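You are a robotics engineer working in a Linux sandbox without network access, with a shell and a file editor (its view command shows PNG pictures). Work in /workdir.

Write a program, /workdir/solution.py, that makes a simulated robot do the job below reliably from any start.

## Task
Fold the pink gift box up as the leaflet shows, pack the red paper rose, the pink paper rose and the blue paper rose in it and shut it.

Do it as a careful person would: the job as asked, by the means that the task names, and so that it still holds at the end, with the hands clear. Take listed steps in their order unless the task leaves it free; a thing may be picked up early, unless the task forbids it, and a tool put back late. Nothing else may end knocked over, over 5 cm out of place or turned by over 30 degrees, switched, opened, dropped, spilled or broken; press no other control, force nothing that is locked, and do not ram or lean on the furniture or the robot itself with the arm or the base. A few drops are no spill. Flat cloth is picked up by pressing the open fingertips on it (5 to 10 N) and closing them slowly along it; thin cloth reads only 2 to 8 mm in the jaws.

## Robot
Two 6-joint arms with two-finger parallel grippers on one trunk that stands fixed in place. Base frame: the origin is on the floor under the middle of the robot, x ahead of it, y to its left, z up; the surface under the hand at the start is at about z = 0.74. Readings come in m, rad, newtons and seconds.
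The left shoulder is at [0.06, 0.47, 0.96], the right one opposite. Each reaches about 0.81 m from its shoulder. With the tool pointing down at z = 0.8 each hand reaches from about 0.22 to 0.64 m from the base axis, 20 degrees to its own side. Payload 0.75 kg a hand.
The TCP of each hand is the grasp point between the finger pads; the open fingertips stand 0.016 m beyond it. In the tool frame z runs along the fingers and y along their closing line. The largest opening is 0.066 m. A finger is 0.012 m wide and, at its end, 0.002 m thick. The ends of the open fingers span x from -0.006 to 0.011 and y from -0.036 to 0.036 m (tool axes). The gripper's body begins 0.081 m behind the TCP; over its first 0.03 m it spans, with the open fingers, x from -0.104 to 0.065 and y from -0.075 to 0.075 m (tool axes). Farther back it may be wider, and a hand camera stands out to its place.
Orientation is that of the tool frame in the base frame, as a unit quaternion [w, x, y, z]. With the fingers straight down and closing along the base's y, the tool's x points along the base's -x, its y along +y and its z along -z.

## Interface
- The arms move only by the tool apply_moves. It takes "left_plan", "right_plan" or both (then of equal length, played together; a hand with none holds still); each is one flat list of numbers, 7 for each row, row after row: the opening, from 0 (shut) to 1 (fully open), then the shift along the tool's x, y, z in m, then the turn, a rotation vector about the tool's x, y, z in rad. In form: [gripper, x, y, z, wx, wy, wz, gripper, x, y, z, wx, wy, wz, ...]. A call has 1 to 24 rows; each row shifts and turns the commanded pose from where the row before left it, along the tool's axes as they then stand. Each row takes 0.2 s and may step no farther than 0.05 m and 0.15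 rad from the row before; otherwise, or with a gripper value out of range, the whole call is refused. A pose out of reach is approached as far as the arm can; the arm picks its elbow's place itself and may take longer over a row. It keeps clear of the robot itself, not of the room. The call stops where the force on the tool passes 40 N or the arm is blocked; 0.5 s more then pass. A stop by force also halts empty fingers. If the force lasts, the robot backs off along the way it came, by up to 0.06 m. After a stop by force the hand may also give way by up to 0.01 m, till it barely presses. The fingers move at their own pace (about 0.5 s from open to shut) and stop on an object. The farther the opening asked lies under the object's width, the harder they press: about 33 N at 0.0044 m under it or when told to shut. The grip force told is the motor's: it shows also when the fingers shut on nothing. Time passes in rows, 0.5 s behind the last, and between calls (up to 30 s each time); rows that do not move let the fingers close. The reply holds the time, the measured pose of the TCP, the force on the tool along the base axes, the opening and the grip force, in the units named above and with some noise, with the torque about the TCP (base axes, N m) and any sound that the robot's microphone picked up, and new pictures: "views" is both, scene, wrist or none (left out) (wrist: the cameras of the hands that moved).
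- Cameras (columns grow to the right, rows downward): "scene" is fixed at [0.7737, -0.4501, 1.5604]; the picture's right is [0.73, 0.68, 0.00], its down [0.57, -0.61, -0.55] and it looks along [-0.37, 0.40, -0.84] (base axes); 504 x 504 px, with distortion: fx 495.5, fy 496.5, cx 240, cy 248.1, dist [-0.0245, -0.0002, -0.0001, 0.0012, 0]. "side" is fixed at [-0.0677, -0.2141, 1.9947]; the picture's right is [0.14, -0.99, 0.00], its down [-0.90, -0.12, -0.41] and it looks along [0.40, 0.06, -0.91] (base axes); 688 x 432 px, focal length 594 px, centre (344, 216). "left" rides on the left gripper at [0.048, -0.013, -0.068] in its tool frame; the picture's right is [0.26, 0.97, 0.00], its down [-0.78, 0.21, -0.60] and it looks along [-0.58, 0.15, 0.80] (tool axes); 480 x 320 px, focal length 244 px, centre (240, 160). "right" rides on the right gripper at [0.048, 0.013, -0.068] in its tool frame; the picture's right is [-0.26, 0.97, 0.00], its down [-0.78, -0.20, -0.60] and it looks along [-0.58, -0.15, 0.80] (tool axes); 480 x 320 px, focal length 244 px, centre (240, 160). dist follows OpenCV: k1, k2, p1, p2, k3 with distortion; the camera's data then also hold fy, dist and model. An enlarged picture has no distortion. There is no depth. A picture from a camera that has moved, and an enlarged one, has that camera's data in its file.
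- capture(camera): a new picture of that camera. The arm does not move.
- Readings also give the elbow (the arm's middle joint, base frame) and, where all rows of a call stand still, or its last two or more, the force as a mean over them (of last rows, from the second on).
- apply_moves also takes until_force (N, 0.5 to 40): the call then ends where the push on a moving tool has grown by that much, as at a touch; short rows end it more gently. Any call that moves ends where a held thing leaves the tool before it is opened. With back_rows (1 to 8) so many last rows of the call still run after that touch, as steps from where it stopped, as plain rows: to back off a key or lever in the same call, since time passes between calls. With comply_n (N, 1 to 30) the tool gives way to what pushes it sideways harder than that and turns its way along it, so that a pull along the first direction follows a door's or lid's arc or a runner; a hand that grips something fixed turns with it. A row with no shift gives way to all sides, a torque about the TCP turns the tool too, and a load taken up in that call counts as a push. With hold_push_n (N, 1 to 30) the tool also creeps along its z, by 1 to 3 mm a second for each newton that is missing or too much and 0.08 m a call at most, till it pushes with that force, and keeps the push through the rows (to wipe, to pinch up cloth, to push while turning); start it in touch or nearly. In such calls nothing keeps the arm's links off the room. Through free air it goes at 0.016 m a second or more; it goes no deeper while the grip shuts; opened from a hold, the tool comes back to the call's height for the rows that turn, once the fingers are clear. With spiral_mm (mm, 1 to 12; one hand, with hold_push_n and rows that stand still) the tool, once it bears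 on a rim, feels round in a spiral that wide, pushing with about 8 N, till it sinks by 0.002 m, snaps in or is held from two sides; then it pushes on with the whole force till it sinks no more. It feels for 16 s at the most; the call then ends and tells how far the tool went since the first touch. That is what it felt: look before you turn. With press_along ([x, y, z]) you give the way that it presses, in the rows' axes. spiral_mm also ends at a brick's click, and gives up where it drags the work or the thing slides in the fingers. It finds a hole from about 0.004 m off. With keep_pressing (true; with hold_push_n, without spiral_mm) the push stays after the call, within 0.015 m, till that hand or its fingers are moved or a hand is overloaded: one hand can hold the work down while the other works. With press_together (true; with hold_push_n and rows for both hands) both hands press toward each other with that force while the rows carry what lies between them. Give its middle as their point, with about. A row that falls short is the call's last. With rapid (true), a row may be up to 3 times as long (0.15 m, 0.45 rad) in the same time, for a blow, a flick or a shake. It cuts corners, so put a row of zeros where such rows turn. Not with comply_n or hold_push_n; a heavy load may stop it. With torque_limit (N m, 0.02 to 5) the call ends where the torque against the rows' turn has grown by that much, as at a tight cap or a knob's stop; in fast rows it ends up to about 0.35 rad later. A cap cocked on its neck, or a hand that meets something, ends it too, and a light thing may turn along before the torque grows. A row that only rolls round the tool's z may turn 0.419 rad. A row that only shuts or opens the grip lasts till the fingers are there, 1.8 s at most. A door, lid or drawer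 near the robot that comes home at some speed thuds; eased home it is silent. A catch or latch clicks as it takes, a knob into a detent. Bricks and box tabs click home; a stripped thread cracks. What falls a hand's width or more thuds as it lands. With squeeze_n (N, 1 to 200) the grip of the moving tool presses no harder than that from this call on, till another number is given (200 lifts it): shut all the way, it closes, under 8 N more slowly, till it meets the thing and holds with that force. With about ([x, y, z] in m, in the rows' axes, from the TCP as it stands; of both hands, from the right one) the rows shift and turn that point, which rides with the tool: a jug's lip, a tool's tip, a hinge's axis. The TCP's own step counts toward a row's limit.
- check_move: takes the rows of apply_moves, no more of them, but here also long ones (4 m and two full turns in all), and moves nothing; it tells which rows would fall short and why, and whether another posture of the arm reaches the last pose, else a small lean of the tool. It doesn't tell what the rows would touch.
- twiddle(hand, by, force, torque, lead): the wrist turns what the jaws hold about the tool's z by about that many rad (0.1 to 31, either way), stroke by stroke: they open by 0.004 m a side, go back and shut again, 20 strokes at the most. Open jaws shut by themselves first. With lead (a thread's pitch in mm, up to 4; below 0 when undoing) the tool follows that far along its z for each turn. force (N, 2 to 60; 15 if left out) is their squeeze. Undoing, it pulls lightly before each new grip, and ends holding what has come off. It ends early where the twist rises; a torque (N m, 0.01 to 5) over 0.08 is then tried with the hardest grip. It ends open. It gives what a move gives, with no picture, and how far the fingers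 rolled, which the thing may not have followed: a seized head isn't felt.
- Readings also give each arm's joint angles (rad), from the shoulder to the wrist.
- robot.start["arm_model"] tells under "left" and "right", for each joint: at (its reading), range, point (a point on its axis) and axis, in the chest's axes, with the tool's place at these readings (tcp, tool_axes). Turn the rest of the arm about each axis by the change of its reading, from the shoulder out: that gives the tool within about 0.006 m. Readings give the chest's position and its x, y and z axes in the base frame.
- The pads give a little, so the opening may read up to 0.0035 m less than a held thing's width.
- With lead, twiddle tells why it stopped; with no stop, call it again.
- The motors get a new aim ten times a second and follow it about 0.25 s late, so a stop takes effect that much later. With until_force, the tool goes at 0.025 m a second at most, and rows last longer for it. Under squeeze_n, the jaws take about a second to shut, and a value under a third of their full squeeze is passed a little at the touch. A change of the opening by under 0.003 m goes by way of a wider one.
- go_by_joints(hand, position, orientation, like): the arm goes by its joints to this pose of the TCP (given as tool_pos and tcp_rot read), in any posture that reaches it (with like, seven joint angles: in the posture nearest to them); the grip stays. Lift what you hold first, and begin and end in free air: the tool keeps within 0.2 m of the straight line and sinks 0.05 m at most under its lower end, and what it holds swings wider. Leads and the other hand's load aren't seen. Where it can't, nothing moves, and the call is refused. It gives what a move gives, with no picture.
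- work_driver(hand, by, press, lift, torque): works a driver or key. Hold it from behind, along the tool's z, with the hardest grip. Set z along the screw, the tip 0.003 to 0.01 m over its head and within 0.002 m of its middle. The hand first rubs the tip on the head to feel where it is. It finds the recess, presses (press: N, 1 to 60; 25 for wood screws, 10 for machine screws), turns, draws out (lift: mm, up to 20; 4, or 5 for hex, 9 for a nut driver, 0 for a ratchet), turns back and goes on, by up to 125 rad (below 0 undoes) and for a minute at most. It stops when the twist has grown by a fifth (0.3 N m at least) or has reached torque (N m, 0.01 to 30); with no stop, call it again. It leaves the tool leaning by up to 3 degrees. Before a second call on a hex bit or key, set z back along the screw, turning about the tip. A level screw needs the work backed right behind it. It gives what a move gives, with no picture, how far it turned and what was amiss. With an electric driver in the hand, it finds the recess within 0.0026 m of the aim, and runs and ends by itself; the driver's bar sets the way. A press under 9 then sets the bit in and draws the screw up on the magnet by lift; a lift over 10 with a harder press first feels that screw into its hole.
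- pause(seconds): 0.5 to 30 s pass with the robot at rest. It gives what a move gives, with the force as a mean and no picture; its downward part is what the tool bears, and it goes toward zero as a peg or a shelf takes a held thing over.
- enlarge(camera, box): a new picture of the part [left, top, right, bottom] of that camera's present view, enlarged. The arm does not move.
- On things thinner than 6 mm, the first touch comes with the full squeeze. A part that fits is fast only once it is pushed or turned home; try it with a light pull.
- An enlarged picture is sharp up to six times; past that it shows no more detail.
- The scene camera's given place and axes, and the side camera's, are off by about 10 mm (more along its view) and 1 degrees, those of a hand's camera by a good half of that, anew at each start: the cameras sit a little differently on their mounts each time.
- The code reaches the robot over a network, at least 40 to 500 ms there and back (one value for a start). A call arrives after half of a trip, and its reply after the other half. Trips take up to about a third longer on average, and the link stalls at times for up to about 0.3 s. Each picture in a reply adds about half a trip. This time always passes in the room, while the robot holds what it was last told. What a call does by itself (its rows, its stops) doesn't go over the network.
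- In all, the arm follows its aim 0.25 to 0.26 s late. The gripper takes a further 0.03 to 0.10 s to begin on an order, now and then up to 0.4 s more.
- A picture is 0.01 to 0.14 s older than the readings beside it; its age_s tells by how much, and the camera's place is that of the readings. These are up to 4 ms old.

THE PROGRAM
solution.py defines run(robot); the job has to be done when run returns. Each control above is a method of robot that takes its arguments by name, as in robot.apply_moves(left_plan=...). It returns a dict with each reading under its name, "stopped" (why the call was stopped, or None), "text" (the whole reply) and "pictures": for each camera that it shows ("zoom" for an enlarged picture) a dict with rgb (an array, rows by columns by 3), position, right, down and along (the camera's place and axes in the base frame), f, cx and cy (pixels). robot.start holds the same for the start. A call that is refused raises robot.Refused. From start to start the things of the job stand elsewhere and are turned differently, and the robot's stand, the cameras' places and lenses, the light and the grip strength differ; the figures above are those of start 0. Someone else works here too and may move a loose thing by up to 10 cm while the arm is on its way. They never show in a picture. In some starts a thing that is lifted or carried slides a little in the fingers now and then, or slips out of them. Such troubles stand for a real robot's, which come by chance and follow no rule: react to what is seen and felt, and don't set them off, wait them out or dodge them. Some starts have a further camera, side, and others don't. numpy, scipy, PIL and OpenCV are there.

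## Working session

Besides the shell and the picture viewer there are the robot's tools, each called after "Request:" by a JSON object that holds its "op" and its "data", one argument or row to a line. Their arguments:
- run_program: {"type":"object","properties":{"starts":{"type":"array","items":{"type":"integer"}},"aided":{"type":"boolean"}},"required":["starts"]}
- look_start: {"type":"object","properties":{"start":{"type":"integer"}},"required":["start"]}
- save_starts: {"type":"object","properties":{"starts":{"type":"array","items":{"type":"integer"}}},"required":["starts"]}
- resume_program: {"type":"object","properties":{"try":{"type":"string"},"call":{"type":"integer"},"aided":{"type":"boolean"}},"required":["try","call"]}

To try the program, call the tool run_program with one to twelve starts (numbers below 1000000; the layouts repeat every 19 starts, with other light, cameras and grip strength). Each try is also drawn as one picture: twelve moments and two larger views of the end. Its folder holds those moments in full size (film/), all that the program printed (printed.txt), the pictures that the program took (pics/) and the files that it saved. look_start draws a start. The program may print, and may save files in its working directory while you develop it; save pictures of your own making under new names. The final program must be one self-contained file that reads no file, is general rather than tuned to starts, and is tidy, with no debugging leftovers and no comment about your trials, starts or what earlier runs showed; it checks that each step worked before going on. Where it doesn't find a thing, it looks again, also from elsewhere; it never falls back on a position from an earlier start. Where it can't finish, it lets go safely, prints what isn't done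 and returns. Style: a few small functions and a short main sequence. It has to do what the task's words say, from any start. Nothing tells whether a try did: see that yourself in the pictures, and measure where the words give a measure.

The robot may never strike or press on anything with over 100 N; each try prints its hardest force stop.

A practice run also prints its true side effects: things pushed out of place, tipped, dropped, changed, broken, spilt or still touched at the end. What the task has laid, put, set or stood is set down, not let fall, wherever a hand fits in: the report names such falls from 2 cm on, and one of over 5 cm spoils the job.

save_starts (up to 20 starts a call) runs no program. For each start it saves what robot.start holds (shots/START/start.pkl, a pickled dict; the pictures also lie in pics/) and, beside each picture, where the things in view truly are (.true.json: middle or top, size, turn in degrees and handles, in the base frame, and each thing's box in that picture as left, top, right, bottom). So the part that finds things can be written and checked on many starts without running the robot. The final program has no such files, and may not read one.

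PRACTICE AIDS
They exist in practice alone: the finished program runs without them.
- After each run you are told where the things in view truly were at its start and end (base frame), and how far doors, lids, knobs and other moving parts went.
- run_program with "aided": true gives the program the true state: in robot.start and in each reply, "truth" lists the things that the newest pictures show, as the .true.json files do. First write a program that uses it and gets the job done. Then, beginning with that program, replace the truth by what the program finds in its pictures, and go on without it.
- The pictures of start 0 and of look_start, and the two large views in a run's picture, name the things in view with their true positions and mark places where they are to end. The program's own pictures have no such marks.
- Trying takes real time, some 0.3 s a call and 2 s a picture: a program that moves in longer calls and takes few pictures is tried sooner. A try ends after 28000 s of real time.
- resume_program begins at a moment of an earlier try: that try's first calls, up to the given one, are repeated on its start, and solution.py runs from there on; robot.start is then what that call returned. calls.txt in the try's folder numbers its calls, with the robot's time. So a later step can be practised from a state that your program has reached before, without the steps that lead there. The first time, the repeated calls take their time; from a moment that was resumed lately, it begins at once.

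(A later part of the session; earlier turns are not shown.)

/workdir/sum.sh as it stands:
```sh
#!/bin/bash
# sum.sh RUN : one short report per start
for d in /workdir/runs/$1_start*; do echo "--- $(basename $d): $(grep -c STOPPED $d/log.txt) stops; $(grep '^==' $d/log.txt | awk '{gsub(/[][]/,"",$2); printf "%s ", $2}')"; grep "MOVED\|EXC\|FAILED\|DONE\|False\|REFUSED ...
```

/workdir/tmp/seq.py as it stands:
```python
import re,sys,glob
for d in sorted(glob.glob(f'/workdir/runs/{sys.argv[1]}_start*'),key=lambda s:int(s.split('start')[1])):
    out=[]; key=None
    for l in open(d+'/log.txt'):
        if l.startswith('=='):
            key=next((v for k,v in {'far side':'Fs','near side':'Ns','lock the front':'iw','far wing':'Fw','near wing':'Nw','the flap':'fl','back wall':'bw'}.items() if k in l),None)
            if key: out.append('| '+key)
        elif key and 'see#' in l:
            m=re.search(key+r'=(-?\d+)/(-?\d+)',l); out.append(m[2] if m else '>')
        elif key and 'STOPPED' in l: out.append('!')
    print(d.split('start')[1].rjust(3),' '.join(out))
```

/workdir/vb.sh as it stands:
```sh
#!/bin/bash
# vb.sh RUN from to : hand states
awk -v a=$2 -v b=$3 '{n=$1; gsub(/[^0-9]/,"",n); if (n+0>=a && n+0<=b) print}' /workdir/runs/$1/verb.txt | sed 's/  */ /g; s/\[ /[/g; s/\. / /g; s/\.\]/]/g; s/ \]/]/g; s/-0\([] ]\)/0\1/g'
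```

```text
start 11: the program ran to its end; ended at 2134 s after 1122 calls; force stops 9, the hardest at 41 N; side effects: none; picture: runs/076_start11/film.png
truly, at the start (base frame, m): pink gift box middle [0.363, -0.123, 0.741], turned 161.0 degrees; paper rose middle [0.375, 0.119, 0.753], turned 30.0 degrees; pink gift box inside top [0.363, -0.125, 0.743], turned 161.0 degrees; paper rose middle [0.487, 0.218, 0.754], turned -136.0 degrees; paper rose middle [0.465, 0.129, 0.754], turned 56.0 degrees; glue applicator middle [0.42, 0.275, 0.804], turned -90.0 degrees; pink gift box inner wall middle [0.411, 0.017, 0.741], turned to 0.0 degrees (shut 90.0, open 0.0); pink gift box wall top middle [0.403, -0.007, 0.741], turned to 0.0 degrees (shut 90.0, open 0.0); fringed pompom middle [0.29, 0.3, 0.751], turned 90.0 degrees; pink gift box right front ear middle [0.307, 0.002, 0.741], turned to -0.0 degrees (shut 90.0, open 0.0); pink gift box front wall middle [0.395, -0.03, 0.741], turned to -0.0 degrees (shut 90.0, open 0.0); pink gift box right side middle [0.275, -0.093, 0.741], turned to 0.0 degrees (shut 90.0, open 0.0); pink gift box right back ear middle [0.244, -0.186, 0.741], turned to 0.0 degrees (shut 90.0, open 0.0); pink gift box left front ear middle [0.483, -0.058, 0.741], turned to -0.0 degrees (shut 90.0, open 0.0); pink gift box back wall middle [0.331, -0.216, 0.741], turned to -0.0 degrees (shut 90.0, open 0.0); dotted tin lid middle [0.375, 0.425, 0.752], turned -90.0 degrees
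truly, at the end (base frame, m): pink gift box middle [0.31, -0.049, 0.741], turned -179.0 degrees; paper rose middle [0.292, -0.09, 0.756], turned 17.0 degrees; pink gift box inside top [0.31, -0.05, 0.743], turned -179.0 degrees; paper rose middle [0.33, -0.055, 0.757], turned 79.0 degrees; paper rose middle [0.291, -0.026, 0.757], turned 57.0 degrees; glue applicator middle [0.42, 0.275, 0.804], turned -90.0 degrees; fringed pompom middle [0.29, 0.3, 0.751], turned 90.0 degrees; dotted tin lid middle [0.375, 0.425, 0.752], turned -90.0 degrees; pink gift box wall top middle [0.309, 0.025, 0.785], turned to 82.0 degrees (shut 90.0, open 0.0); loop petal middle [0.279, 0.55, 0.751], turned -6.0 degrees; pink gift box front wall middle [0.309, 0.028, 0.763], turned to 89.4 degrees (shut 90.0, open 0.0); pink gift box inner wall middle [0.309, 0.021, 0.764], turned to 96.9 degrees (shut 90.0, open 0.0); pink gift box left front ear middle [0.353, 0.025, 0.763], turned to 89.5 degrees (shut 90.0, open 0.0); pink gift box lid flap middle [0.309, 0.017, 0.768], turned to 86.7 degrees (shut 90.0, open 0.0); pink gift box right front ear middle [0.265, 0.024, 0.762], turned to 89.6 degrees (shut 90.0, open 0.0); pink gift box back wall middle [0.311, -0.126, 0.763], turned to 87.1 degrees (shut 90.0, open 0.0)
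truly, parts that move: pink gift box inner wall turns from 90 (shut) to 0 (open) degrees: 0 at the start, -0.3 to 130.8 on the way, 96.9 at the end; pink gift box wall top turns from 90 (shut) to 0 (open) degrees: 0 at the start, -1 to 84.6 on the way, 82 at the end; pink gift box right front ear turns from 90 (shut) to 0 (open) degrees: -0 at the start, -68.8 to 150 on the way, 89.6 at the end; pink gift box front wall turns from 90 (shut) to 0 (open) degrees: -0 at the start, -0.2 to 90.7 on the way, 89.4 at the end; pink gift box right side turns from 90 (shut) to 0 (open) degrees: 0 at the start, 0 to 157.8 on the way, 91.1 at the end; pink gift box right back ear turns from 90 (shut) to 0 (open) degrees: 0 at the start, -68.8 to 149.6 on the way, 89.4 at the end; pink gift box left front ear turns from 90 (shut) to 0 (open) degrees: -0 at the start, -24.5 to 149.3 on the way, 89.5 at the end; pink gift box back wall turns from 90 (shut) to 0 (open) degrees: -0 at the start, -1.6 to 90.6 on the way, 87.1 at the end

start 12: the program ran to its end; ended at 5406 s after 2866 calls; force stops 5, the hardest at 40 N; side effects: none; picture: runs/076_start12/film.png
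truly, at the start (base frame, m): pink gift box middle [0.464, -0.071, 0.741], turned 171.0 degrees; paper rose middle [0.285, 0.037, 0.753], turned -17.0 degrees; pink gift box inside top [0.464, -0.073, 0.743], turned 171.0 degrees; paper rose middle [0.462, 0.145, 0.754], turned 41.0 degrees; paper rose middle [0.328, 0.176, 0.754], turned 66.0 degrees; glue applicator middle [0.47, 0.225, 0.804], turned -90.0 degrees; fringed pompom middle [0.34, 0.25, 0.751], turned 90.0 degrees; dotted tin lid middle [0.425, 0.375, 0.752], turned -90.0 degrees; pink gift box right side middle [0.372, -0.057, 0.741], turned to 0.0 degrees (shut 90.0, open 0.0); pink gift box right front ear middle [0.388, 0.042, 0.741], turned to -0.0 degrees (shut 90.0, open 0.0); pink gift box inner wall middle [0.487, 0.075, 0.741], turned to 0.0 degrees (shut 90.0, open 0.0); pink gift box right back ear middle [0.357, -0.153, 0.741], turned to 0.0 degrees (shut 90.0, open 0.0); pink gift box wall top middle [0.483, 0.05, 0.741], turned to 0.0 degrees (shut 90.0, open 0.0); loop petal middle [0.329, 0.5, 0.751], turned -6.0 degrees; pink gift box front wall middle [0.48, 0.026, 0.741], turned to -0.0 degrees (shut 90.0, open 0.0); pink gift box right lid wing middle [0.351, -0.25, 0.741], turned to 0.0 degrees (shut 90.0, open 0.0)
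truly, at the end (base frame, m): pink gift box middle [0.305, -0.042, 0.741], turned 178.0 degrees; paper rose middle [0.284, -0.081, 0.756], turned 86.0 degrees; pink gift box inside top [0.305, -0.044, 0.743], turned 178.0 degrees; paper rose middle [0.322, -0.054, 0.757], turned -83.0 degrees; paper rose middle [0.285, -0.022, 0.757], turned 49.0 degrees; fringed pompom middle [0.34, 0.25, 0.751], turned 90.0 degrees; glue applicator middle [0.47, 0.225, 0.804], turned -90.0 degrees; dotted tin lid middle [0.425, 0.375, 0.752], turned -90.0 degrees; loop petal middle [0.329, 0.5, 0.751], turned -6.0 degrees; pink gift box wall top middle [0.308, 0.031, 0.785], turned to 77.5 degrees (shut 90.0, open 0.0); pink gift box front wall middle [0.308, 0.034, 0.763], turned to 89.5 degrees (shut 90.0, open 0.0); pink gift box right front ear middle [0.263, 0.033, 0.763], turned to 89.6 degrees (shut 90.0, open 0.0); pink gift box inner wall middle [0.307, 0.027, 0.765], turned to 101.4 degrees (shut 90.0, open 0.0); pink gift box left front ear middle [0.352, 0.029, 0.763], turned to 89.6 degrees (shut 90.0, open 0.0); pink gift box lid flap middle [0.307, 0.023, 0.766], turned to 85.9 degrees (shut 90.0, open 0.0); loop petal middle [0.339, 0.57, 0.751], turned 7.0 degrees
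truly, parts that move: pink gift box right side turns from 90 (shut) to 0 (open) degrees: 0 at the start, 0 to 160.5 on the way, 89.4 at the end; pink gift box right front ear turns from 90 (shut) to 0 (open) degrees: -0 at the start, -76.4 to 150.1 on the way, 89.6 at the end; pink gift box inner wall turns from 90 (shut) to 0 (open) degrees: 0 at the start, -0.1 to 142.2 on the way, 101.4 at the end; pink gift box right back ear turns from 90 (shut) to 0 (open) degrees: 0 at the start, -76.6 to 150.3 on the way, 89.3 at the end; pink gift box wall top turns from 90 (shut) to 0 (open) degrees: 0 at the start, -5.1 to 80.4 on the way, 77.5 at the end; pink gift box front wall turns from 90 (shut) to 0 (open) degrees: -0 at the start, -0.2 to 90.8 on the way, 89.5 at the end; pink gift box right lid wing turns from 90 (shut) to 0 (open) degrees: 0 at the start, 0 to 165 on the way, 96.8 at the end; pink gift box back wall turns from 90 (shut) to 0 (open) degrees: -0 at the start, -2.9 to 90.6 on the way, 87.1 at the end

start 14: the program ran to its end; ended at 2459 s after 1148 calls; force stops 7, the hardest at 40 N; side effects: none; picture: runs/076_start14/film.png
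truly, at the start (base frame, m): pink gift box middle [0.322, -0.073, 0.741], turned -174.0 degrees; paper rose middle [0.495, 0.063, 0.753], turned 23.0 degrees; pink gift box inside top [0.322, -0.074, 0.743], turned -174.0 degrees; paper rose middle [0.539, 0.191, 0.754], turned 166.0 degrees; paper rose middle [0.333, 0.211, 0.754], turned -55.0 degrees; glue applicator middle [0.47, 0.325, 0.804], turned -90.0 degrees; fringed pompom middle [0.34, 0.35, 0.751], turned 90.0 degrees; pink gift box left side middle [0.415, -0.063, 0.741], turned to 0.0 degrees (shut 90.0, open 0.0); pink gift box front wall middle [0.312, 0.025, 0.741], turned to -0.0 degrees (shut 90.0, open 0.0); pink gift box back wall middle [0.332, -0.17, 0.741], turned to -0.0 degrees (shut 90.0, open 0.0); pink gift box left front ear middle [0.404, 0.037, 0.741], turned to -0.0 degrees (shut 90.0, open 0.0); pink gift box wall top middle [0.309, 0.05, 0.741], turned to 0.0 degrees (shut 90.0, open 0.0); pink gift box right side middle [0.229, -0.082, 0.741], turned to 0.0 degrees (shut 90.0, open 0.0); pink gift box left back ear middle [0.424, -0.16, 0.741], turned to 0.0 degrees (shut 90.0, open 0.0); pink gift box inner wall middle [0.306, 0.074, 0.741], turned to 0.0 degrees (shut 90.0, open 0.0); dotted tin lid middle [0.425, 0.475, 0.752], turned -90.0 degrees
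truly, at the end (base frame, m): pink gift box middle [0.299, -0.053, 0.741], turned 178.0 degrees; paper rose middle [0.279, -0.093, 0.756], turned 12.0 degrees; pink gift box inside top [0.299, -0.055, 0.743], turned 178.0 degrees; paper rose middle [0.32, -0.063, 0.757], turned 162.0 degrees; paper rose middle [0.283, -0.029, 0.757], turned -71.0 degrees; glue applicator middle [0.47, 0.325, 0.804], turned -90.0 degrees; fringed pompom middle [0.34, 0.35, 0.751], turned 90.0 degrees; dotted tin lid middle [0.425, 0.475, 0.752], turned -90.0 degrees; pink gift box wall top middle [0.302, 0.02, 0.785], turned to 87.6 degrees (shut 90.0, open 0.0); pink gift box front wall middle [0.302, 0.024, 0.763], turned to 89.3 degrees (shut 90.0, open 0.0); pink gift box right front ear middle [0.258, 0.022, 0.762], turned to 89.6 degrees (shut 90.0, open 0.0); pink gift box inner wall middle [0.302, 0.017, 0.764], turned to 91.4 degrees (shut 90.0, open 0.0); pink gift box left front ear middle [0.347, 0.019, 0.763], turned to 89.5 degrees (shut 90.0, open 0.0); pink gift box lid flap middle [0.302, 0.012, 0.767], turned to 86.4 degrees (shut 90.0, open 0.0); pink gift box back wall middle [0.297, -0.131, 0.763], turned to 87.1 degrees (shut 90.0, open 0.0); pink gift box left back ear middle [0.344, -0.128, 0.763], turned to 89.3 degrees (shut 90.0, open 0.0)
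truly, parts that move: pink gift box left side turns from 90 (shut) to 0 (open) degrees: 0 at the start, 0 to 147.5 on the way, 89.1 at the end; pink gift box front wall turns from 90 (shut) to 0 (open) degrees: -0 at the start, -0.3 to 90.7 on the way, 89.3 at the end; pink gift box back wall turns from 90 (shut) to 0 (open) degrees: -0 at the start, -1.3 to 90.5 on the way, 87.1 at the end; pink gift box left front ear turns from 90 (shut) to 0 (open) degrees: -0 at the start, -26.7 to 147.9 on the way, 89.5 at the end; pink gift box wall top turns from 90 (shut) to 0 (open) degrees: 0 at the start, -1 to 90.6 on the way, 87.6 at the end; pink gift box right side turns from 90 (shut) to 0 (open) degrees: 0 at the start, 0 to 161.6 on the way, 91.3 at the end; pink gift box left back ear turns from 90 (shut) to 0 (open) degrees: 0 at the start, -27.2 to 149.1 on the way, 89.3 at the end; pink gift box inner wall turns from 90 (shut) to 0 (open) degrees: 0 at the start, -0.1 to 130.6 on the way, 91.4 at the end

start 15: the program ran to its end; ended at 2430 s after 1127 calls; force stops 5, the hardest at 40 N; side effects: none; picture: runs/076_start15/film.png
truly, at the start (base frame, m): pink gift box middle [0.322, -0.097, 0.741], turned -179.0 degrees; paper rose middle [0.531, -0.081, 0.753], turned 178.0 degrees; pink gift box inside top [0.322, -0.098, 0.743], turned -179.0 degrees; paper rose middle [0.415, 0.125, 0.754], turned -132.0 degrees; paper rose middle [0.499, 0.091, 0.754], turned 45.0 degrees; pink gift box inner wall middle [0.319, 0.051, 0.741], turned to 0.0 degrees (shut 90.0, open 0.0); pink gift box wall top middle [0.319, 0.026, 0.741], turned to 0.0 degrees (shut 90.0, open 0.0); glue applicator middle [0.47, 0.275, 0.804],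 turned -90.0 degrees; pink gift box back wall middle [0.324, -0.195, 0.741], turned to -0.0 degrees (shut 90.0, open 0.0); pink gift box front wall middle [0.32, 0.002, 0.741], turned to -0.0 degrees (shut 90.0, open 0.0); pink gift box left front ear middle [0.413, 0.006, 0.741], turned to -0.0 degrees (shut 90.0, open 0.0); pink gift box right back ear middle [0.231, -0.196, 0.741], turned to 0.0 degrees (shut 90.0, open 0.0); pink gift box right side middle [0.229, -0.099, 0.741], turned to 0.0 degrees (shut 90.0, open 0.0); pink gift box left back ear middle [0.417, -0.192, 0.741], turned to 0.0 degrees (shut 90.0, open 0.0); pink gift box left side middle [0.415, -0.095, 0.741], turned to 0.0 degrees (shut 90.0, open 0.0); pink gift box right front ear middle [0.227, 0.002, 0.741], turned to -0.0 degrees (shut 90.0, open 0.0)
truly, at the end (base frame, m): pink gift box middle [0.304, -0.047, 0.741], turned 180.0 degrees; paper rose middle [0.286, -0.091, 0.756], turned -52.0 degrees; pink gift box inside top [0.304, -0.049, 0.743], turned 180.0 degrees; paper rose middle [0.325, -0.057, 0.757], turned -146.0 degrees; paper rose middle [0.286, -0.029, 0.757], turned 31.0 degrees; glue applicator middle [0.47, 0.275, 0.804], turned -90.0 degrees; fringed pompom middle [0.34, 0.3, 0.751], turned 90.0 degrees; dotted tin lid middle [0.425, 0.425, 0.752], turned -90.0 degrees; pink gift box wall top middle [0.304, 0.027, 0.785], turned to 77.4 degrees (shut 90.0, open 0.0); loop petal middle [0.329, 0.55, 0.751], turned -6.0 degrees; pink gift box front wall middle [0.304, 0.03, 0.763], turned to 89.5 degrees (shut 90.0, open 0.0); pink gift box inner wall middle [0.304, 0.023, 0.765], turned to 101.4 degrees (shut 90.0, open 0.0); pink gift box right front ear middle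 [0.26, 0.026, 0.763], turned to 89.6 degrees (shut 90.0, open 0.0); pink gift box left front ear middle [0.348, 0.026, 0.763], turned to 89.6 degrees (shut 90.0, open 0.0); pink gift box lid flap middle [0.304, 0.018, 0.765], turned to 85.9 degrees (shut 90.0, open 0.0); pink gift box back wall middle [0.304, -0.125, 0.763], turned to 87.2 degrees (shut 90.0, open 0.0)
truly, parts that move: pink gift box inner wall turns from 90 (shut) to 0 (open) degrees: 0 at the start, 0 to 134.2 on the way, 101.4 at the end; pink gift box wall top turns from 90 (shut) to 0 (open) degrees: 0 at the start, 0 to 80.5 on the way, 77.4 at the end; pink gift box back wall turns from 90 (shut) to 0 (open) degrees: -0 at the start, -1.5 to 90.6 on the way, 87.2 at the end; pink gift box front wall turns from 90 (shut) to 0 (open) degrees: -0 at the start, -0.2 to 90.7 on the way, 89.5 at the end; pink gift box left front ear turns from 90 (shut) to 0 (open) degrees: -0 at the start, -69.4 to 148.3 on the way, 89.6 at the end; pink gift box right back ear turns from 90 (shut) to 0 (open) degrees: 0 at the start, -76.9 to 149.8 on the way, 89.4 at the end; pink gift box right side turns from 90 (shut) to 0 (open) degrees: 0 at the start, 0 to 162 on the way, 90.8 at the end; pink gift box left back ear turns from 90 (shut) to 0 (open) degrees: 0 at the start, -69.9 to 149.9 on the way, 89.3 at the end

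start 16: the program ran to its end; ended at 842 s after 463 calls; force stops 4, the hardest at 40 N; side effects: none; picture: runs/076_start16/film.png
truly, at the start (base frame, m): pink gift box middle [0.3, -0.059, 0.741], turned 168.0 degrees; paper rose middle [0.493, -0.02, 0.753], turned 31.0 degrees; pink gift box inside top [0.299, -0.061, 0.743], turned 168.0 degrees; paper rose middle [0.478, 0.06, 0.754], turned 178.0 degrees; paper rose middle [0.341, 0.174, 0.754], turned -27.0 degrees; glue applicator middle [0.42, 0.275, 0.804], turned -90.0 degrees; pink gift box inner wall middle [0.329, 0.085, 0.741], turned to 0.0 degrees (shut 90.0, open 0.0); pink gift box wall top middle [0.324, 0.061, 0.741], turned to 0.0 degrees (shut 90.0, open 0.0); pink gift box front wall middle [0.319, 0.037, 0.741], turned to -0.0 degrees (shut 90.0, open 0.0); pink gift box left front ear middle [0.411, 0.02, 0.741], turned to -0.0 degrees (shut 90.0, open 0.0); fringed pompom middle [0.29, 0.3, 0.751], turned 90.0 degrees; pink gift box right front ear middle [0.229, 0.058, 0.741], turned to -0.0 degrees (shut 90.0, open 0.0); pink gift box back wall middle [0.28, -0.156, 0.741], turned to -0.0 degrees (shut 90.0, open 0.0); pink gift box right side middle [0.208, -0.041, 0.741], turned to 0.0 degrees (shut 90.0, open 0.0); pink gift box right back ear middle [0.189, -0.136, 0.741], turned to 0.0 degrees (shut 90.0, open 0.0); pink gift box left side middle [0.391, -0.078, 0.741], turned to 0.0 degrees (shut 90.0, open 0.0)
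truly, at the end (base frame, m): pink gift box middle [0.4, -0.075, 0.742], turned 178.0 degrees; paper rose middle [0.54, 0.166, 0.753], turned 43.0 degrees; pink gift box inside top [0.4, -0.077, 0.743], turned 178.0 degrees; paper rose middle [0.467, 0.142, 0.754], turned 154.0 degrees; paper rose middle [0.344, 0.195, 0.754], turned -52.0 degrees; pink gift box right side middle [0.325, -0.073, 0.763], turned to 80.4 degrees (shut 90.0, open 0.0); pink gift box left side middle [0.472, -0.077, 0.763], turned to 87.7 degrees (shut 90.0, open 0.0); pink gift box right front ear middle [0.328, 0.028, 0.763], turned to -0.1 degrees (shut 90.0, open 0.0); pink gift box left front ear middle [0.481, 0.022, 0.763], turned to -12.3 degrees (shut 90.0, open 0.0); pink gift box front wall middle [0.403, 0.023, 0.742], turned to 0.7 degrees (shut 90.0, open 0.0); pink gift box wall top middle [0.404, 0.048, 0.742], turned to -0.1 degrees (shut 90.0, open 0.0); pink gift box inner wall middle [0.404, 0.073, 0.742], turned to -0.1 degrees (shut 90.0, open 0.0); pink gift box right back ear middle [0.322, -0.17, 0.763], turned to -0.1 degrees (shut 90.0, open 0.0); pink gift box left back ear middle [0.474, -0.174, 0.763], turned to -12.5 degrees (shut 90.0, open 0.0); pink gift box back wall middle [0.397, -0.173, 0.742], turned to -0.1 degrees (shut 90.0, open 0.0); pink gift box lid flap middle [0.391, -0.355, 0.742], turned to 0.6 degrees (shut 90.0, open 0.0)
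truly, parts that move: pink gift box inner wall turns from 90 (shut) to 0 (open) degrees: 0 at the start, -0.1 to 0 on the way, -0.1 at the end; pink gift box wall top turns from 90 (shut) to 0 (open) degrees: 0 at the start, -0.1 to 0 on the way, -0.1 at the end; pink gift box front wall turns from 90 (shut) to 0 (open) degrees: -0 at the start, -0 to 1.1 on the way, 0.7 at the end; pink gift box left front ear turns from 90 (shut) to 0 (open) degrees: -0 at the start, -27.8 to -0 on the way, -12.3 at the end; pink gift box right front ear turns from 90 (shut) to 0 (open) degrees: -0 at the start, -8.2 to 0.6 on the way, -0.1 at the end; pink gift box back wall turns from 90 (shut) to 0 (open) degrees: -0 at the start, -0.1 to 0.3 on the way, -0.1 at the end; pink gift box right side turns from 90 (shut) to 0 (open) degrees: 0 at the start, 0 to 138.3 on the way, 80.4 at the end; pink gift box right back ear turns from 90 (shut) to 0 (open) degrees: 0 at the start, -8.2 to 0.6 on the way, -0.1 at the end

start 18: the program ran to its end; ended at 2861 s after 1374 calls; force stops 9, the hardest at 40 N; side effects: none; picture: runs/076_start18/film.png
truly, at the start (base frame, m): pink gift box middle [0.408, -0.094, 0.741], turned 169.0 degrees; paper rose middle [0.405, 0.205, 0.753], turned -32.0 degrees; pink gift box inside top [0.408, -0.095, 0.743], turned 169.0 degrees; paper rose middle [0.655, 0.131, 0.754], turned -80.0 degrees; paper rose middle [0.551, 0.211, 0.754], turned -63.0 degrees; pink gift box right side middle [0.317, -0.077, 0.741], turned to 0.0 degrees (shut 90.0, open 0.0); pink gift box right front ear middle [0.335, 0.022, 0.741], turned to -0.0 degrees (shut 90.0, open 0.0); pink gift box front wall middle [0.426, 0.003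, 0.741], turned to -0.0 degrees (shut 90.0, open 0.0); pink gift box wall top middle [0.431, 0.027, 0.741], turned to 0.0 degrees (shut 90.0, open 0.0); pink gift box right back ear middle [0.299, -0.173, 0.741], turned to 0.0 degrees (shut 90.0, open 0.0); pink gift box back wall middle [0.39, -0.19, 0.741], turned to -0.0 degrees (shut 90.0, open 0.0); pink gift box inner wall middle [0.435, 0.052, 0.741], turned to 0.0 degrees (shut 90.0, open 0.0); pink gift box left side middle [0.5, -0.111, 0.741], turned to 0.0 degrees (shut 90.0, open 0.0); glue applicator middle [0.52, 0.325, 0.804], turned -90.0 degrees; pink gift box left front ear middle [0.518, -0.012, 0.741], turned to -0.0 degrees (shut 90.0, open 0.0); pink gift box left back ear middle [0.482, -0.207, 0.741], turned to 0.0 degrees (shut 90.0, open 0.0)
truly, at the end (base frame, m): pink gift box middle [0.301, -0.049, 0.741], turned 179.0 degrees; paper rose middle [0.276, -0.094, 0.756], turned -43.0 degrees; pink gift box inside top [0.301, -0.051, 0.743], turned 179.0 degrees; paper rose middle [0.317, -0.056, 0.757], turned -96.0 degrees; paper rose middle [0.278, -0.026, 0.757], turned -89.0 degrees; fringed pompom middle [0.39, 0.35, 0.751], turned 90.0 degrees; glue applicator middle [0.52, 0.325, 0.804], turned -90.0 degrees; pink gift box wall top middle [0.302, 0.024, 0.784], turned to 90.7 degrees (shut 90.0, open 0.0); dotted tin lid middle [0.475, 0.475, 0.752], turned -90.0 degrees; pink gift box front wall middle [0.303, 0.027, 0.763], turned to 89.3 degrees (shut 90.0, open 0.0); pink gift box right front ear middle [0.259, 0.025, 0.762], turned to 89.6 degrees (shut 90.0, open 0.0); pink gift box inner wall middle [0.302, 0.02, 0.763], turned to 88.4 degrees (shut 90.0, open 0.0);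 pink gift box lid flap middle [0.302, 0.016, 0.767], turned to 86.3 degrees (shut 90.0, open 0.0); pink gift box left front ear middle [0.347, 0.023, 0.763], turned to 89.5 degrees (shut 90.0, open 0.0); pink gift box back wall middle [0.299, -0.127, 0.763], turned to 87.1 degrees (shut 90.0, open 0.0); pink gift box left back ear middle [0.346, -0.124, 0.763], turned to 89.3 degrees (shut 90.0, open 0.0)
truly, parts that move: pink gift box right side turns from 90 (shut) to 0 (open) degrees: 0 at the start, 0 to 161.2 on the way, 91.3 at the end; pink gift box right front ear turns from 90 (shut) to 0 (open) degrees: -0 at the start, -77.6 to 149.7 on the way, 89.6 at the end; pink gift box front wall turns from 90 (shut) to 0 (open) degrees: -0 at the start, -0.2 to 90.7 on the way, 89.3 at the end; pink gift box wall top turns from 90 (shut) to 0 (open) degrees: 0 at the start, -1.3 to 94.8 on the way, 90.7 at the end; pink gift box right back ear turns from 90 (shut) to 0 (open) degrees: 0 at the start, -77.9 to 150.2 on the way, 89.4 at the end; pink gift box back wall turns from 90 (shut) to 0 (open) degrees: -0 at the start, -1.1 to 90.6 on the way, 87.1 at the end; pink gift box inner wall turns from 90 (shut) to 0 (open) degrees: 0 at the start, -0.1 to 127.6 on the way, 88.4 at the end; pink gift box left side turns from 90 (shut) to 0 (open) degrees: 0 at the start, 0 to 144.3 on the way, 89.3 at the end

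start 23: the program ran to its end; ended at 2946 s after 1426 calls; force stops 9, the hardest at 40 N; side effects: none; picture: runs/076_start23/film.png
truly, at the start (base frame, m): pink gift box middle [0.349, -0.161, 0.741], turned 141.0 degrees; paper rose middle [0.321, 0.098, 0.753], turned 72.0 degrees; pink gift box inside top [0.348, -0.162, 0.743], turned 141.0 degrees; paper rose middle [0.493, 0.058, 0.754], turned -173.0 degrees; paper rose middle [0.535, -0.016, 0.754], turned -56.0 degrees; glue applicator middle [0.42, 0.175, 0.804], turned -90.0 degrees; fringed pompom middle [0.29, 0.2, 0.751], turned 90.0 degrees; pink gift box right front ear middle [0.34, -0.024, 0.741], turned to -0.0 degrees (shut 90.0, open 0.0); pink gift box left back ear middle [0.36, -0.295, 0.741], turned to 0.0 degrees (shut 90.0, open 0.0); pink gift box left side middle [0.422, -0.219, 0.741], turned to -0.0 degrees (shut 90.0, open 0.0); pink gift box inner wall middle [0.442, -0.046, 0.741], turned to 0.0 degrees (shut 90.0, open 0.0); pink gift box wall top middle [0.427, -0.065, 0.741], turned to 0.0 degrees (shut 90.0, open 0.0); pink gift box front wall middle [0.411, -0.084, 0.741], turned to -0.0 degrees (shut 90.0, open 0.0); pink gift box back wall middle [0.288, -0.237, 0.741], turned to -0.0 degrees (shut 90.0, open 0.0); pink gift box left lid wing middle [0.292, -0.364, 0.741], turned to 0.0 degrees (shut 90.0, open 0.0); pink gift box right side middle [0.277, -0.102, 0.741], turned to 0.0 degrees (shut 90.0, open 0.0)
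truly, at the end (base frame, m): pink gift box middle [0.301, -0.024, 0.741], turned -179.0 degrees; paper rose middle [0.285, -0.068, 0.756], turned 84.0 degrees; pink gift box inside top [0.301, -0.026, 0.743], turned -179.0 degrees; paper rose middle [0.321, -0.035, 0.757], turned 172.0 degrees; paper rose middle [0.28, 0.002, 0.757], turned -43.0 degrees; glue applicator middle [0.421, 0.175, 0.804], turned -88.0 degrees; fringed pompom middle [0.29, 0.2, 0.751], turned 90.0 degrees; dotted tin lid middle [0.375, 0.325, 0.752], turned -90.0 degrees; loop petal middle [0.279, 0.45, 0.751], turned -6.0 degrees; pink gift box wall top middle [0.3, 0.049, 0.785], turned to 79.3 degrees (shut 90.0, open 0.0); loop petal middle [0.449, 0.45, 0.751], turned 5.0 degrees; loop petal middle [0.289, 0.52, 0.751], turned 7.0 degrees; pink gift box front wall middle [0.3, 0.053, 0.763], turned to 89.4 degrees (shut 90.0, open 0.0); pink gift box inner wall middle [0.3, 0.046, 0.765], turned to 99.6 degrees (shut 90.0, open 0.0); loop petal middle [0.374, 0.525, 0.751], turned -4.0 degrees; pink gift box left front ear middle [0.345, 0.05, 0.763], turned to 89.5 degrees (shut 90.0, open 0.0)
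truly, parts that move: pink gift box right front ear turns from 90 (shut) to 0 (open) degrees: -0 at the start, -68.8 to 149 on the way, 89.5 at the end; pink gift box left back ear turns from 90 (shut) to 0 (open) degrees: 0 at the start, -16.5 to 149.7 on the way, 90.1 at the end; pink gift box left side turns from 90 (shut) to 0 (open) degrees: -0 at the start, -0 to 143.6 on the way, 89.2 at the end; pink gift box inner wall turns from 90 (shut) to 0 (open) degrees: 0 at the start, -0.1 to 127.4 on the way, 99.6 at the end; pink gift box wall top turns from 90 (shut) to 0 (open) degrees: 0 at the start, -1.4 to 81.6 on the way, 79.3 at the end; pink gift box front wall turns from 90 (shut) to 0 (open) degrees: -0 at the start, -0.2 to 90.7 on the way, 89.4 at the end; pink gift box back wall turns from 90 (shut) to 0 (open) degrees: -0 at the start, -1.2 to 90.6 on the way, 87.5 at the end; pink gift box left lid wing turns from 90 (shut) to 0 (open) degrees: 0 at the start, -0.2 to 167.9 on the way, 97.9 at the end

start 32: the program ran to its end; ended at 2795 s after 1377 calls; force stops 10, the hardest at 40 N; side effects: none; picture: runs/076_start32/film.png
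truly, at the start (base frame, m): pink gift box middle [0.395, -0.14, 0.741], turned 164.0 degrees; paper rose middle [0.291, 0.074, 0.753], turned -27.0 degrees; pink gift box inside top [0.394, -0.142, 0.743], turned 164.0 degrees; paper rose middle [0.36, 0.1, 0.754], turned 174.0 degrees; paper rose middle [0.426, 0.196, 0.754], turned 34.0 degrees; pink gift box right side middle [0.305, -0.114, 0.741], turned to 0.0 degrees (shut 90.0, open 0.0); pink gift box right front ear middle [0.333, -0.018, 0.741], turned to -0.0 degrees (shut 90.0, open 0.0); pink gift box right back ear middle [0.278, -0.208, 0.741], turned to 0.0 degrees (shut 90.0, open 0.0); pink gift box front wall middle [0.422, -0.046, 0.741], turned to -0.0 degrees (shut 90.0, open 0.0); pink gift box back wall middle [0.367, -0.235, 0.741], turned to -0.0 degrees (shut 90.0, open 0.0); pink gift box wall top middle [0.429, -0.022, 0.741], turned to 0.0 degrees (shut 90.0, open 0.0); glue applicator middle [0.42, 0.275, 0.804], turned -90.0 degrees; pink gift box left side middle [0.484, -0.166, 0.741], turned to 0.0 degrees (shut 90.0, open 0.0); pink gift box inner wall middle [0.436, 0.001, 0.741], turned to 0.0 degrees (shut 90.0, open 0.0); pink gift box left front ear middle [0.512, -0.07, 0.741], turned to -0.0 degrees (shut 90.0, open 0.0); pink gift box left back ear middle [0.456, -0.26, 0.741], turned to 0.0 degrees (shut 90.0, open 0.0)
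truly, at the end (base frame, m): pink gift box middle [0.313, -0.044, 0.741], turned 180.0 degrees; paper rose middle [0.295, -0.088, 0.756], turned 8.0 degrees; pink gift box inside top [0.313, -0.045, 0.743], turned 180.0 degrees; paper rose middle [0.337, -0.056, 0.757], turned -166.0 degrees; paper rose middle [0.296, -0.015, 0.757], turned -101.0 degrees; glue applicator middle [0.42, 0.275, 0.804], turned -90.0 degrees; fringed pompom middle [0.29, 0.3, 0.751], turned 90.0 degrees; pink gift box wall top middle [0.314, 0.03, 0.785], turned to 78.8 degrees (shut 90.0, open 0.0); loop petal middle [0.279, 0.55, 0.751], turned -6.0 degrees; pink gift box front wall middle [0.314, 0.033, 0.763], turned to 89.5 degrees (shut 90.0, open 0.0); pink gift box inner wall middle [0.314, 0.026, 0.765], turned to 100.1 degrees (shut 90.0, open 0.0); pink gift box right front ear middle [0.27, 0.03, 0.763], turned to 89.6 degrees (shut 90.0, open 0.0); pink gift box lid flap middle [0.314, 0.022, 0.766], turned to 86.0 degrees (shut 90.0, open 0.0); pink gift box back wall middle [0.312, -0.121, 0.763], turned to 87.2 degrees (shut 90.0, open 0.0); loop petal middle [0.449, 0.55, 0.751], turned 5.0 degrees; pink gift box left back ear middle [0.36, -0.117, 0.763], turned to 89.6 degrees (shut 90.0, open 0.0)
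truly, parts that move: pink gift box right side turns from 90 (shut) to 0 (open) degrees: 0 at the start, 0 to 161.8 on the way, 91 at the end; pink gift box right front ear turns from 90 (shut) to 0 (open) degrees: -0 at the start, -75.4 to 149.8 on the way, 89.6 at the end; pink gift box right back ear turns from 90 (shut) to 0 (open) degrees: 0 at the start, -76 to 149.2 on the way, 89.4 at the end; pink gift box front wall turns from 90 (shut) to 0 (open) degrees: -0 at the start, -0.2 to 90.7 on the way, 89.5 at the end; pink gift box back wall turns from 90 (shut) to 0 (open) degrees: -0 at the start, -1.5 to 90.6 on the way, 87.2 at the end; pink gift box wall top turns from 90 (shut) to 0 (open) degrees: 0 at the start, -1 to 81.4 on the way, 78.8 at the end; pink gift box left side turns from 90 (shut) to 0 (open) degrees: 0 at the start, 0 to 140.9 on the way, 89.2 at the end; pink gift box inner wall turns from 90 (shut) to 0 (open) degrees: 0 at the start, -0.1 to 127.1 on the way, 100.1 at the end

start 17: the program ran to its end; ended at 2711 s after 1159 calls; force stops 3, the hardest at 40 N; side effects: none; picture: runs/076_start17/film.png
truly, at the start (base frame, m): pink gift box middle [0.417, -0.24, 0.741], turned -154.0 degrees; paper rose middle [0.431, -0.021, 0.753], turned -141.0 degrees; pink gift box inside top [0.418, -0.241, 0.743], turned -154.0 degrees; paper rose middle [0.515, -0.011, 0.754], turned 148.0 degrees; paper rose middle [0.403, 0.092, 0.754], turned 16.0 degrees; glue applicator middle [0.47, 0.175, 0.804], turned -90.0 degrees; pink gift box front wall middle [0.375, -0.151, 0.741], turned to -0.0 degrees (shut 90.0, open 0.0); pink gift box right front ear middle [0.29, -0.189, 0.741], turned to -0.0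 degrees (shut 90.0, open 0.0); pink gift box right side middle [0.333, -0.28, 0.741], turned to 0.0 degrees (shut 90.0, open 0.0); pink gift box wall top middle [0.364, -0.129, 0.741], turned to 0.0 degrees (shut 90.0, open 0.0); pink gift box inner wall middle [0.353, -0.107, 0.741], turned to 0.0 degrees (shut 90.0, open 0.0); fringed pompom middle [0.34, 0.2, 0.751], turned 90.0 degrees; pink gift box left front ear middle [0.458, -0.109, 0.741], turned to -0.0 degrees (shut 90.0, open 0.0); pink gift box left side middle [0.501, -0.199, 0.741], turned to 0.0 degrees (shut 90.0, open 0.0); pink gift box back wall middle [0.46, -0.328, 0.741], turned to -0.0 degrees (shut 90.0, open 0.0); pink gift box right back ear middle [0.376, -0.368, 0.741], turned to 0.0 degrees (shut 90.0, open 0.0)
truly, at the end (base frame, m): pink gift box middle [0.304, -0.048, 0.741], turned -180.0 degrees; paper rose middle [0.288, -0.091, 0.756], turned -154.0 degrees; pink gift box inside top [0.304, -0.05, 0.743], turned -180.0 degrees; paper rose middle [0.325, -0.057, 0.757], turned 86.0 degrees; paper rose middle [0.285, -0.022, 0.757], turned 28.0 degrees; fringed pompom middle [0.34, 0.2, 0.751], turned 90.0 degrees; glue applicator middle [0.47, 0.175, 0.804], turned -90.0 degrees; dotted tin lid middle [0.425, 0.325, 0.752], turned -90.0 degrees; pink gift box wall top middle [0.304, 0.026, 0.784], turned to 91.3 degrees (shut 90.0, open 0.0); loop petal middle [0.499, 0.45, 0.751], turned 5.0 degrees; pink gift box front wall middle [0.303, 0.029, 0.763], turned to 89.3 degrees (shut 90.0, open 0.0); pink gift box inner wall middle [0.304, 0.022, 0.763], turned to 87.7 degrees (shut 90.0, open 0.0); pink gift box left front ear middle [0.348, 0.026, 0.763], turned to 89.5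 degrees (shut 90.0, open 0.0); pink gift box lid flap middle [0.304, 0.017, 0.766], turned to 85.9 degrees (shut 90.0, open 0.0); pink gift box back wall middle [0.304, -0.125, 0.763], turned to 87.2 degrees (shut 90.0, open 0.0); pink gift box right back ear middle [0.258, -0.121, 0.762], turned to 89.4 degrees (shut 90.0, open 0.0)
truly, parts that move: pink gift box front wall turns from 90 (shut) to 0 (open) degrees: -0 at the start, -0.3 to 90.7 on the way, 89.3 at the end; pink gift box right front ear turns from 90 (shut) to 0 (open) degrees: -0 at the start, -76.7 to 149.7 on the way, 89.6 at the end; pink gift box right side turns from 90 (shut) to 0 (open) degrees: 0 at the start, 0 to 160.1 on the way, 91.6 at the end; pink gift box wall top turns from 90 (shut) to 0 (open) degrees: 0 at the start, -1.6 to 95 on the way, 91.3 at the end; pink gift box inner wall turns from 90 (shut) to 0 (open) degrees: 0 at the start, 0 to 135.2 on the way, 87.7 at the end; pink gift box left front ear turns from 90 (shut) to 0 (open) degrees: -0 at the start, -28.5 to 148.9 on the way, 89.5 at the end; pink gift box left side turns from 90 (shut) to 0 (open) degrees: 0 at the start, 0 to 148.5 on the way, 89.8 at the end; pink gift box back wall turns from 90 (shut) to 0 (open) degrees: -0 at the start, -1.5 to 90.6 on the way, 87.2 at the end
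```

```bash
cd /workdir; ./sum.sh 076 170 9 | grep -v "DONE" ; python3 tmp/seq.py 076
```

```text
--- 076_start11: 9 stops; 110 127 238 364 432 499 561 750 837 907 963 1014 1081 1122 
--- 076_start12: 5 stops; 110 145 259 399 571 632 676 2504 2630 2668 2703 2756 2825 2866 
[1285] EXC Failed('the front wall does not lock') [('attempt', 1587), ('fold_front', 1501)]
[1926] EXC Failed('the front wall does not lock') [('attempt', 1587), ('fold_front', 1501)]
--- 076_start14: 7 stops; 110 126 211 335 433 516 560 762 887 937 990 1041 1107 1148 
--- 076_start15: 5 stops; 109 130 237 346 425 490 534 704 778 867 902 953 1086 1127 
[996] carry l red False [482.  -2.] [283. -94.] lean 24
--- 076_start16: 4 stops; 110 158 283 389 463 
[458] EXC Failed('the left arm does not reach [ 0.4 -0.1  0.9]') [('attempt', 1587), ('raise_panel', 1457), ('settle', 1435), ('drag', 1115), ('hop', 385), ('travel', 373
   observe FAILED 0.00011838696374549532
[463] EXC Failed('the box does not look as expected') [('attempt', 1586), ('observe', 872)]
   observe FAILED 0.00011838696374549532
[463] EXC Failed('the box does not look as expected') [('attempt', 1586), ('observe', 872)]
[463] EXC Failed(Failed('the box does not look as expected')) [('attempt', 1591)]
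== [463] 842s FAILED | Fs=88 Ns=80 FF=-12 FB=-12 [400. -75.  -2.]
--- 076_start17: 3 stops; 110 159 274 365 450 535 579 726 882 934 995 1048 1116 1159 
--- 076_start18: 9 stops; 110 110 228 354 483 556 630 774 968 1094 1145 1238 1328 1374 
--- 076_start23: 9 stops; 108 157 325 458 595 682 725 992 1117 1166 1223 1274 1341 1426 
   call 49 REFUSED it found no way there; nothing moved
   call 51 REFUSED it found no way there; nothing moved
   call 871 MOVED glue applicator [2. 0. 0.]
   call 872 MOVED glue applicator [-1.  0.  2.]
--- 076_start3: 10 stops; 110 126 241 322 430 514 558 756 880 954 1009 1060 1165 1207 
[437] EXC Failed('the left arm does not reach [ 0.4 -0.1  1. ]') [('attempt', 1587), ('fold_ears', 1467), ('settle', 1435), ('drag', 1115), ('hop', 385), ('travel', 371),
[1140] carry l blue False [572. 106.] [279. -34.] lean 12
--- 076_start32: 10 stops; 110 143 239 522 600 666 709 870 1111 1162 1214 1267 1334 1377 
--- 076_start7: 8 stops; 110 127 316 384 447 510 554 756 830 886 943 996 1081 1122 
[1057] carry l blue False [355. 260.] [285. -31.] lean 12
--- 076_start8: 8 stops; 110 110 217 400 497 561 604 863 988 1035 1088 1139 1208 1252 
  3 | Fs 0 22 45 86 ! 89 | Ns 0 11 ! 30 ! 47 85 ! > ! 96 | iw 0 6 > 10 ! 10 13 16 16 > 16 42 96 | Fw 0 ! > 12 43 60 > ! > 100 | Nw 1 28 ! 92 > 101 | fl 1 30 > 66 | bw > > 28 44
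  7 | Fs 0 ! 8 30 70 88 | Ns 1 24 44 83 96 | iw -0 5 11 > 12 12 > 12 47 99 | Fw 0 > 31 93 ! 101 | Nw 1 20 > 97 | fl 1 25 > 65 | bw > > 27 42
  8 | Fs 0 11 ! 24 33 ! 58 > 85 ! 85 ! 85 > ! 85 | Ns 1 11 31 ! 39 > 80 97 | iw 0 8 > 13 14 15 15 > 15 46 95 95 89 | Fw 1 > > 28 60 > > 96 | Nw 1 9 35 96 | fl 1 21 > 64 | bw > > 28 43
 11 | Fs 1 ! 13 ! 22 36 > 81 ! 82 88 | Ns 0 12 31 ! 59 92 | iw 0 6 12 > 13 13 13 ! > 13 45 96 | Fw 1 > 20 60 > 98 | Nw 1 28 > 89 102 | fl 1 33 > 64 | bw > > 28 44
 12 | Fs 0 16 ! 27 ! 27 > 36 80 ! 83 90 | Ns 1 > ! 11 30 > 30 > ! 32 61 > 96 | iw 0 6 11 18 18 > 18 43 73 > 73 73 73 73 > 73 73 > 73 78 > 77 > 78 78 > 78 79 > 79 82 > 82 85 > 85 85 85 85 > 85 85 > 85 > 85 85 > 84 85 85 85 85 > 85 85 > 85 85 85 85 85 > 85 100 | Fw 1 > > 19 62 > > 96 | Nw 1 32 97 | fl 1 36 59 | bw > > 27 42
 14 | Fs 0 ! 0 10 32 79 ! 81 > 88 | Ns 1 17 38 ! 38 > 80 96 | iw -0 4 10 11 > 11 12 12 > 12 ! 46 90 | Fw 0 > ! 11 ! 39 > 55 > 98 | Nw 1 9 38 96 | fl 1 36 > 61 | bw > > 27 43
 15 | Fs 0 11 ! 29 78 86 > 94 | Ns 1 0 24 46 85 97 | iw -0 4 9 10 ! > 14 14 14 39 101 | Fw 1 > 30 94 ! 98 | Nw 1 0 0 31 > 100 | fl 1 36 62 | bw > > 27 44
 16 | Fs 0 12 33 78 ! 79 > 88 | Ns 0 10 28 ! 37 80
 17 | Fs 0 21 38 > 82 89 | Ns 1 4 23 42 82 ! 96 | iw 0 4 10 20 20 > 20 42 86 | Fw 0 > 11 ! 32 > > 56 > > 100 | Nw 1 28 94 102 | fl 1 29 > 65 | bw > > 27 44
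 18 | Fs 0 ! 2 12 31 > 80 ! 81 86 | Ns 0 0 > 23 41 81 > 96 | iw -0 4 12 16 16 > 16 44 86 | Fw 1 > > 3 > > 25 59 > > 85 ! 96 | Nw 1 1 ! 1 ! 2 29 > 96 | fl 1 13 40 62 | bw ! > ! > > 28 40
 23 | Fs 0 10 21 45 67 > 86 ! 86 ! 86 | Ns 1 > 18 28 49 > 78 ! > 93 | iw 0 4 ! > 11 19 19 > 19 43 71 > 70 99 | Fw 1 > ! 0 28 57 > > 99 | Nw 1 12 42 ! 98 | fl 1 ! 20 > 61 | bw > > 27 43
 32 | Fs 0 4 ! 20 30 60 ! > ! 64 > 80 ! 81 ! 81 > ! 81 82 ! > 84 | Ns 1 11 24 47 83 ! 96 | iw 0 7 14 14 ! > 14 46 99 | Fw 1 > > 11 10 > > 32 56 > > 63 > > 95 | Nw 1 33 58 100 | fl 1 30 > 63 | bw > > 28 44
```

```bash
cd /workdir; tail -14 runs/076_start16/log.txt | cut -c1-330; ./vb.sh 076_start16 440 463 | cut -c1-140; tail -12 runs/076_start16/calls.txt | cut -c1-150; grep -B3 -A3 "437\] EXC" runs/076_start3/log.txt | cut -c1-300; ./vb.sh 076_start3 428 437 | cut -c1-140
```

```text
== [389] 686s raise the near side | Fs=88 FF=-12 FB=-12 [380. -81.   0.]
[393] see#53 r mf0.1 at [376. -81.  -0.] err [-3.5 -0.3 -0.4] Ns=0/0
[409] see#54 r mf0.1 at [378. -82.  -1.] err [-3.9 -0.7  0.3] Ns=9/10
[423] see#55 r mf1.0 at [380. -85.  -1.] err [-3.4 -2.6 -1.3] Ns=25/28
   call 431 STOPPED stopped in row 4 (right hand): the force on the tool passed its limit at 40 N 
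[438] see#56 r mf0.5 at [389. -78.  -2.] err [-4.3  1.  -0.9] Ns=37/37
[451] see#57 r mf0.1 at [394. -76.  -2.] err [-4.4  0.6 -0.1] Ns=80/80
[458] EXC Failed('the left arm does not reach [ 0.4 -0.1  0.9]') [('attempt', 1587), ('raise_panel', 1457), ('settle', 1435), ('drag', 1115), ('hop', 385), ('travel', 373), ('fly', 352), ('go', 347), ('move', 293), ('rows', 282), ('row', 242), ('reach', 217)]
   observe FAILED 0.00011838696374549532
[463] EXC Failed('the box does not look as expected') [('attempt', 1586), ('observe', 872)]
   observe FAILED 0.00011838696374549532
[463] EXC Failed('the box does not look as expected') [('attempt', 1586), ('observe', 872)]
[463] EXC Failed(Failed('the box does not look as expected')) [('attempt', 1591)]
== [463] 842s FAILED | Fs=88 Ns=80 FF=-12 FB=-12 [400. -75.  -2.]
[440] r:[-74.9 -0.7 53.8] m[1 -1 2] F[1 2 2] op65.6,0N | [393 -79 -1]
[441] r:[-78.3 -0.8 10.1] m[-2 -1 1] F[1 1 2] op65.6,0N | [393 -79 -1]
[442] r:[-77.4 -1.4 1.9] m[-2 -1 0] F[-2 -3 24] op65.8,0N | [394 -78 -2]
[443] r:[-75.5 -1.5 2.2] m[-2 -2 0] F[-3 -4 23] op60.7,0N | [393 -78 -2]
[444] r:[-55.3 -1.7 7.7] m[-7 -2 1] F[-8 -9 23] op15.2,7N | Ns=137 NF=-4 NB=-4 [393 -78 -2]
[445] w r:[-54.9 -1.3 7.4] m[-7 -1 1] F[-7 -6 22] op14.9,5N | Ns=138 NF=-8 NB=-8 [393 -78 -2]
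[446] r:[-69.4 1.5 20.5] m[1 2 -1] F[6 8 15] op64.6,0N | Ns=80 NF=0 NB=0 [400 -75 -2]
[447] r:[-77.2 0.5 48.4] m[-1 1 -4] F[4 7 -2] op65.8,0N | [398 -77 -2]
>[451] drag []
[452] r:[-3.2 -163.8 171.3] m[-3 1 3] F[1 1 0] op0.0,25N | [398 -77 -2]
[453] r:[-0.3 -167.1 52.6] m[0 -2 -2] F[0 1 2] op0.0,25N | [398 -77 -2]
[454] r:[-1.2 -165.8 9.3] m[-1 -1 0] F[-2 -1 1] op0.0,25N | [398 -77 -2]
[455] r:[1.1 -162.5 4.7] m[1 3 2] F[-5 -2 7] op0.0,26N | [400 -75 -2]
[456] l:[-0.5 27 238.9] m[0 2 -3] F[-6 8 -3] op0.3,23N | [400 -75 -2]
[457] anchor left
[458] l:[-1.4 25.5 225.3] m[-1 1 -17] F[3 -4 0] op0.3,23N | [400 -75 -2]
452 821.8 s apply_moves
453 823.2 s apply_moves
454 824.2 s apply_moves
455 825.5 s apply_moves
456 830.3 s apply_moves
457 831.1 s go_by_joints
458 832.1 s apply_moves
459 833.1 s apply_moves
460 834.3 s apply_moves
461 839.9 s apply_moves
462 840.9 s apply_moves
463 841.8 s apply_moves
   call 423 STOPPED stopped in row 3 (right hand): the force on the tool passed its limit at 40 N 
[430] see#56 r mf0.1 at [385. -86.  -2.] err [ 8.3 -3.7 -1.2] Ns=95/96 NF=-42/-42 NB=-41/-42
== [430] 765s fold the back ears | Fs=86 Ns=96 FF=-12 NF=-42 FB=-13 NB=-42 [377. -82.  -1.]
[437] EXC Failed('the left arm does not reach [ 0.4 -0.1  1. ]') [('attempt', 1587), ('fold_ears', 1467), ('settle', 1435), ('drag', 1115), ('hop', 385), ('travel', 371), ('fly', 355), ('learn', 167), ('reach', 217)]
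[449] see#57 r mf0.1 at [389. -83.  -2.] err [ 9.7 -3.3 -1.1] 
   call 458 STOPPED stopped in row 5 (right hand): the force on the tool passed its limit at 40 N 
[471] see#58 r mf0.1 at [343. -50.   0.] err [ 9.3 -0.3 -1. ] 
>[430] drag []
[431] r:[-2.4 -164.9 169.4] m[-2 0 2] F[-1 0 1] op0.0,22N | [377 -82 -1]
[432] r:[0.1 -166.2 54.6] m[0 -1 0] F[1 0 1] op0.0,21N | [377 -82 -1]
[433] r:[-1.8 -164.6 9] m[-2 0 0] F[0 -2 2] op0.0,22N | [377 -82 -1]
[434] r:[-0.5 -164.4 4.9] m[-1 1 2] F[-8 -5 13] op0.0,22N | [377 -81 -1]
[435] l:[-0.2 25 229.8] m[0 0 -13] F[0 -1 1] op0.2,22N | [378 -80 -1]
[436] anchor left
[437] l:[-0.6 26.2 224.3] m[-1 1 -18] F[1 -1 -3] op0.2,22N | [378 -80 -1]
```

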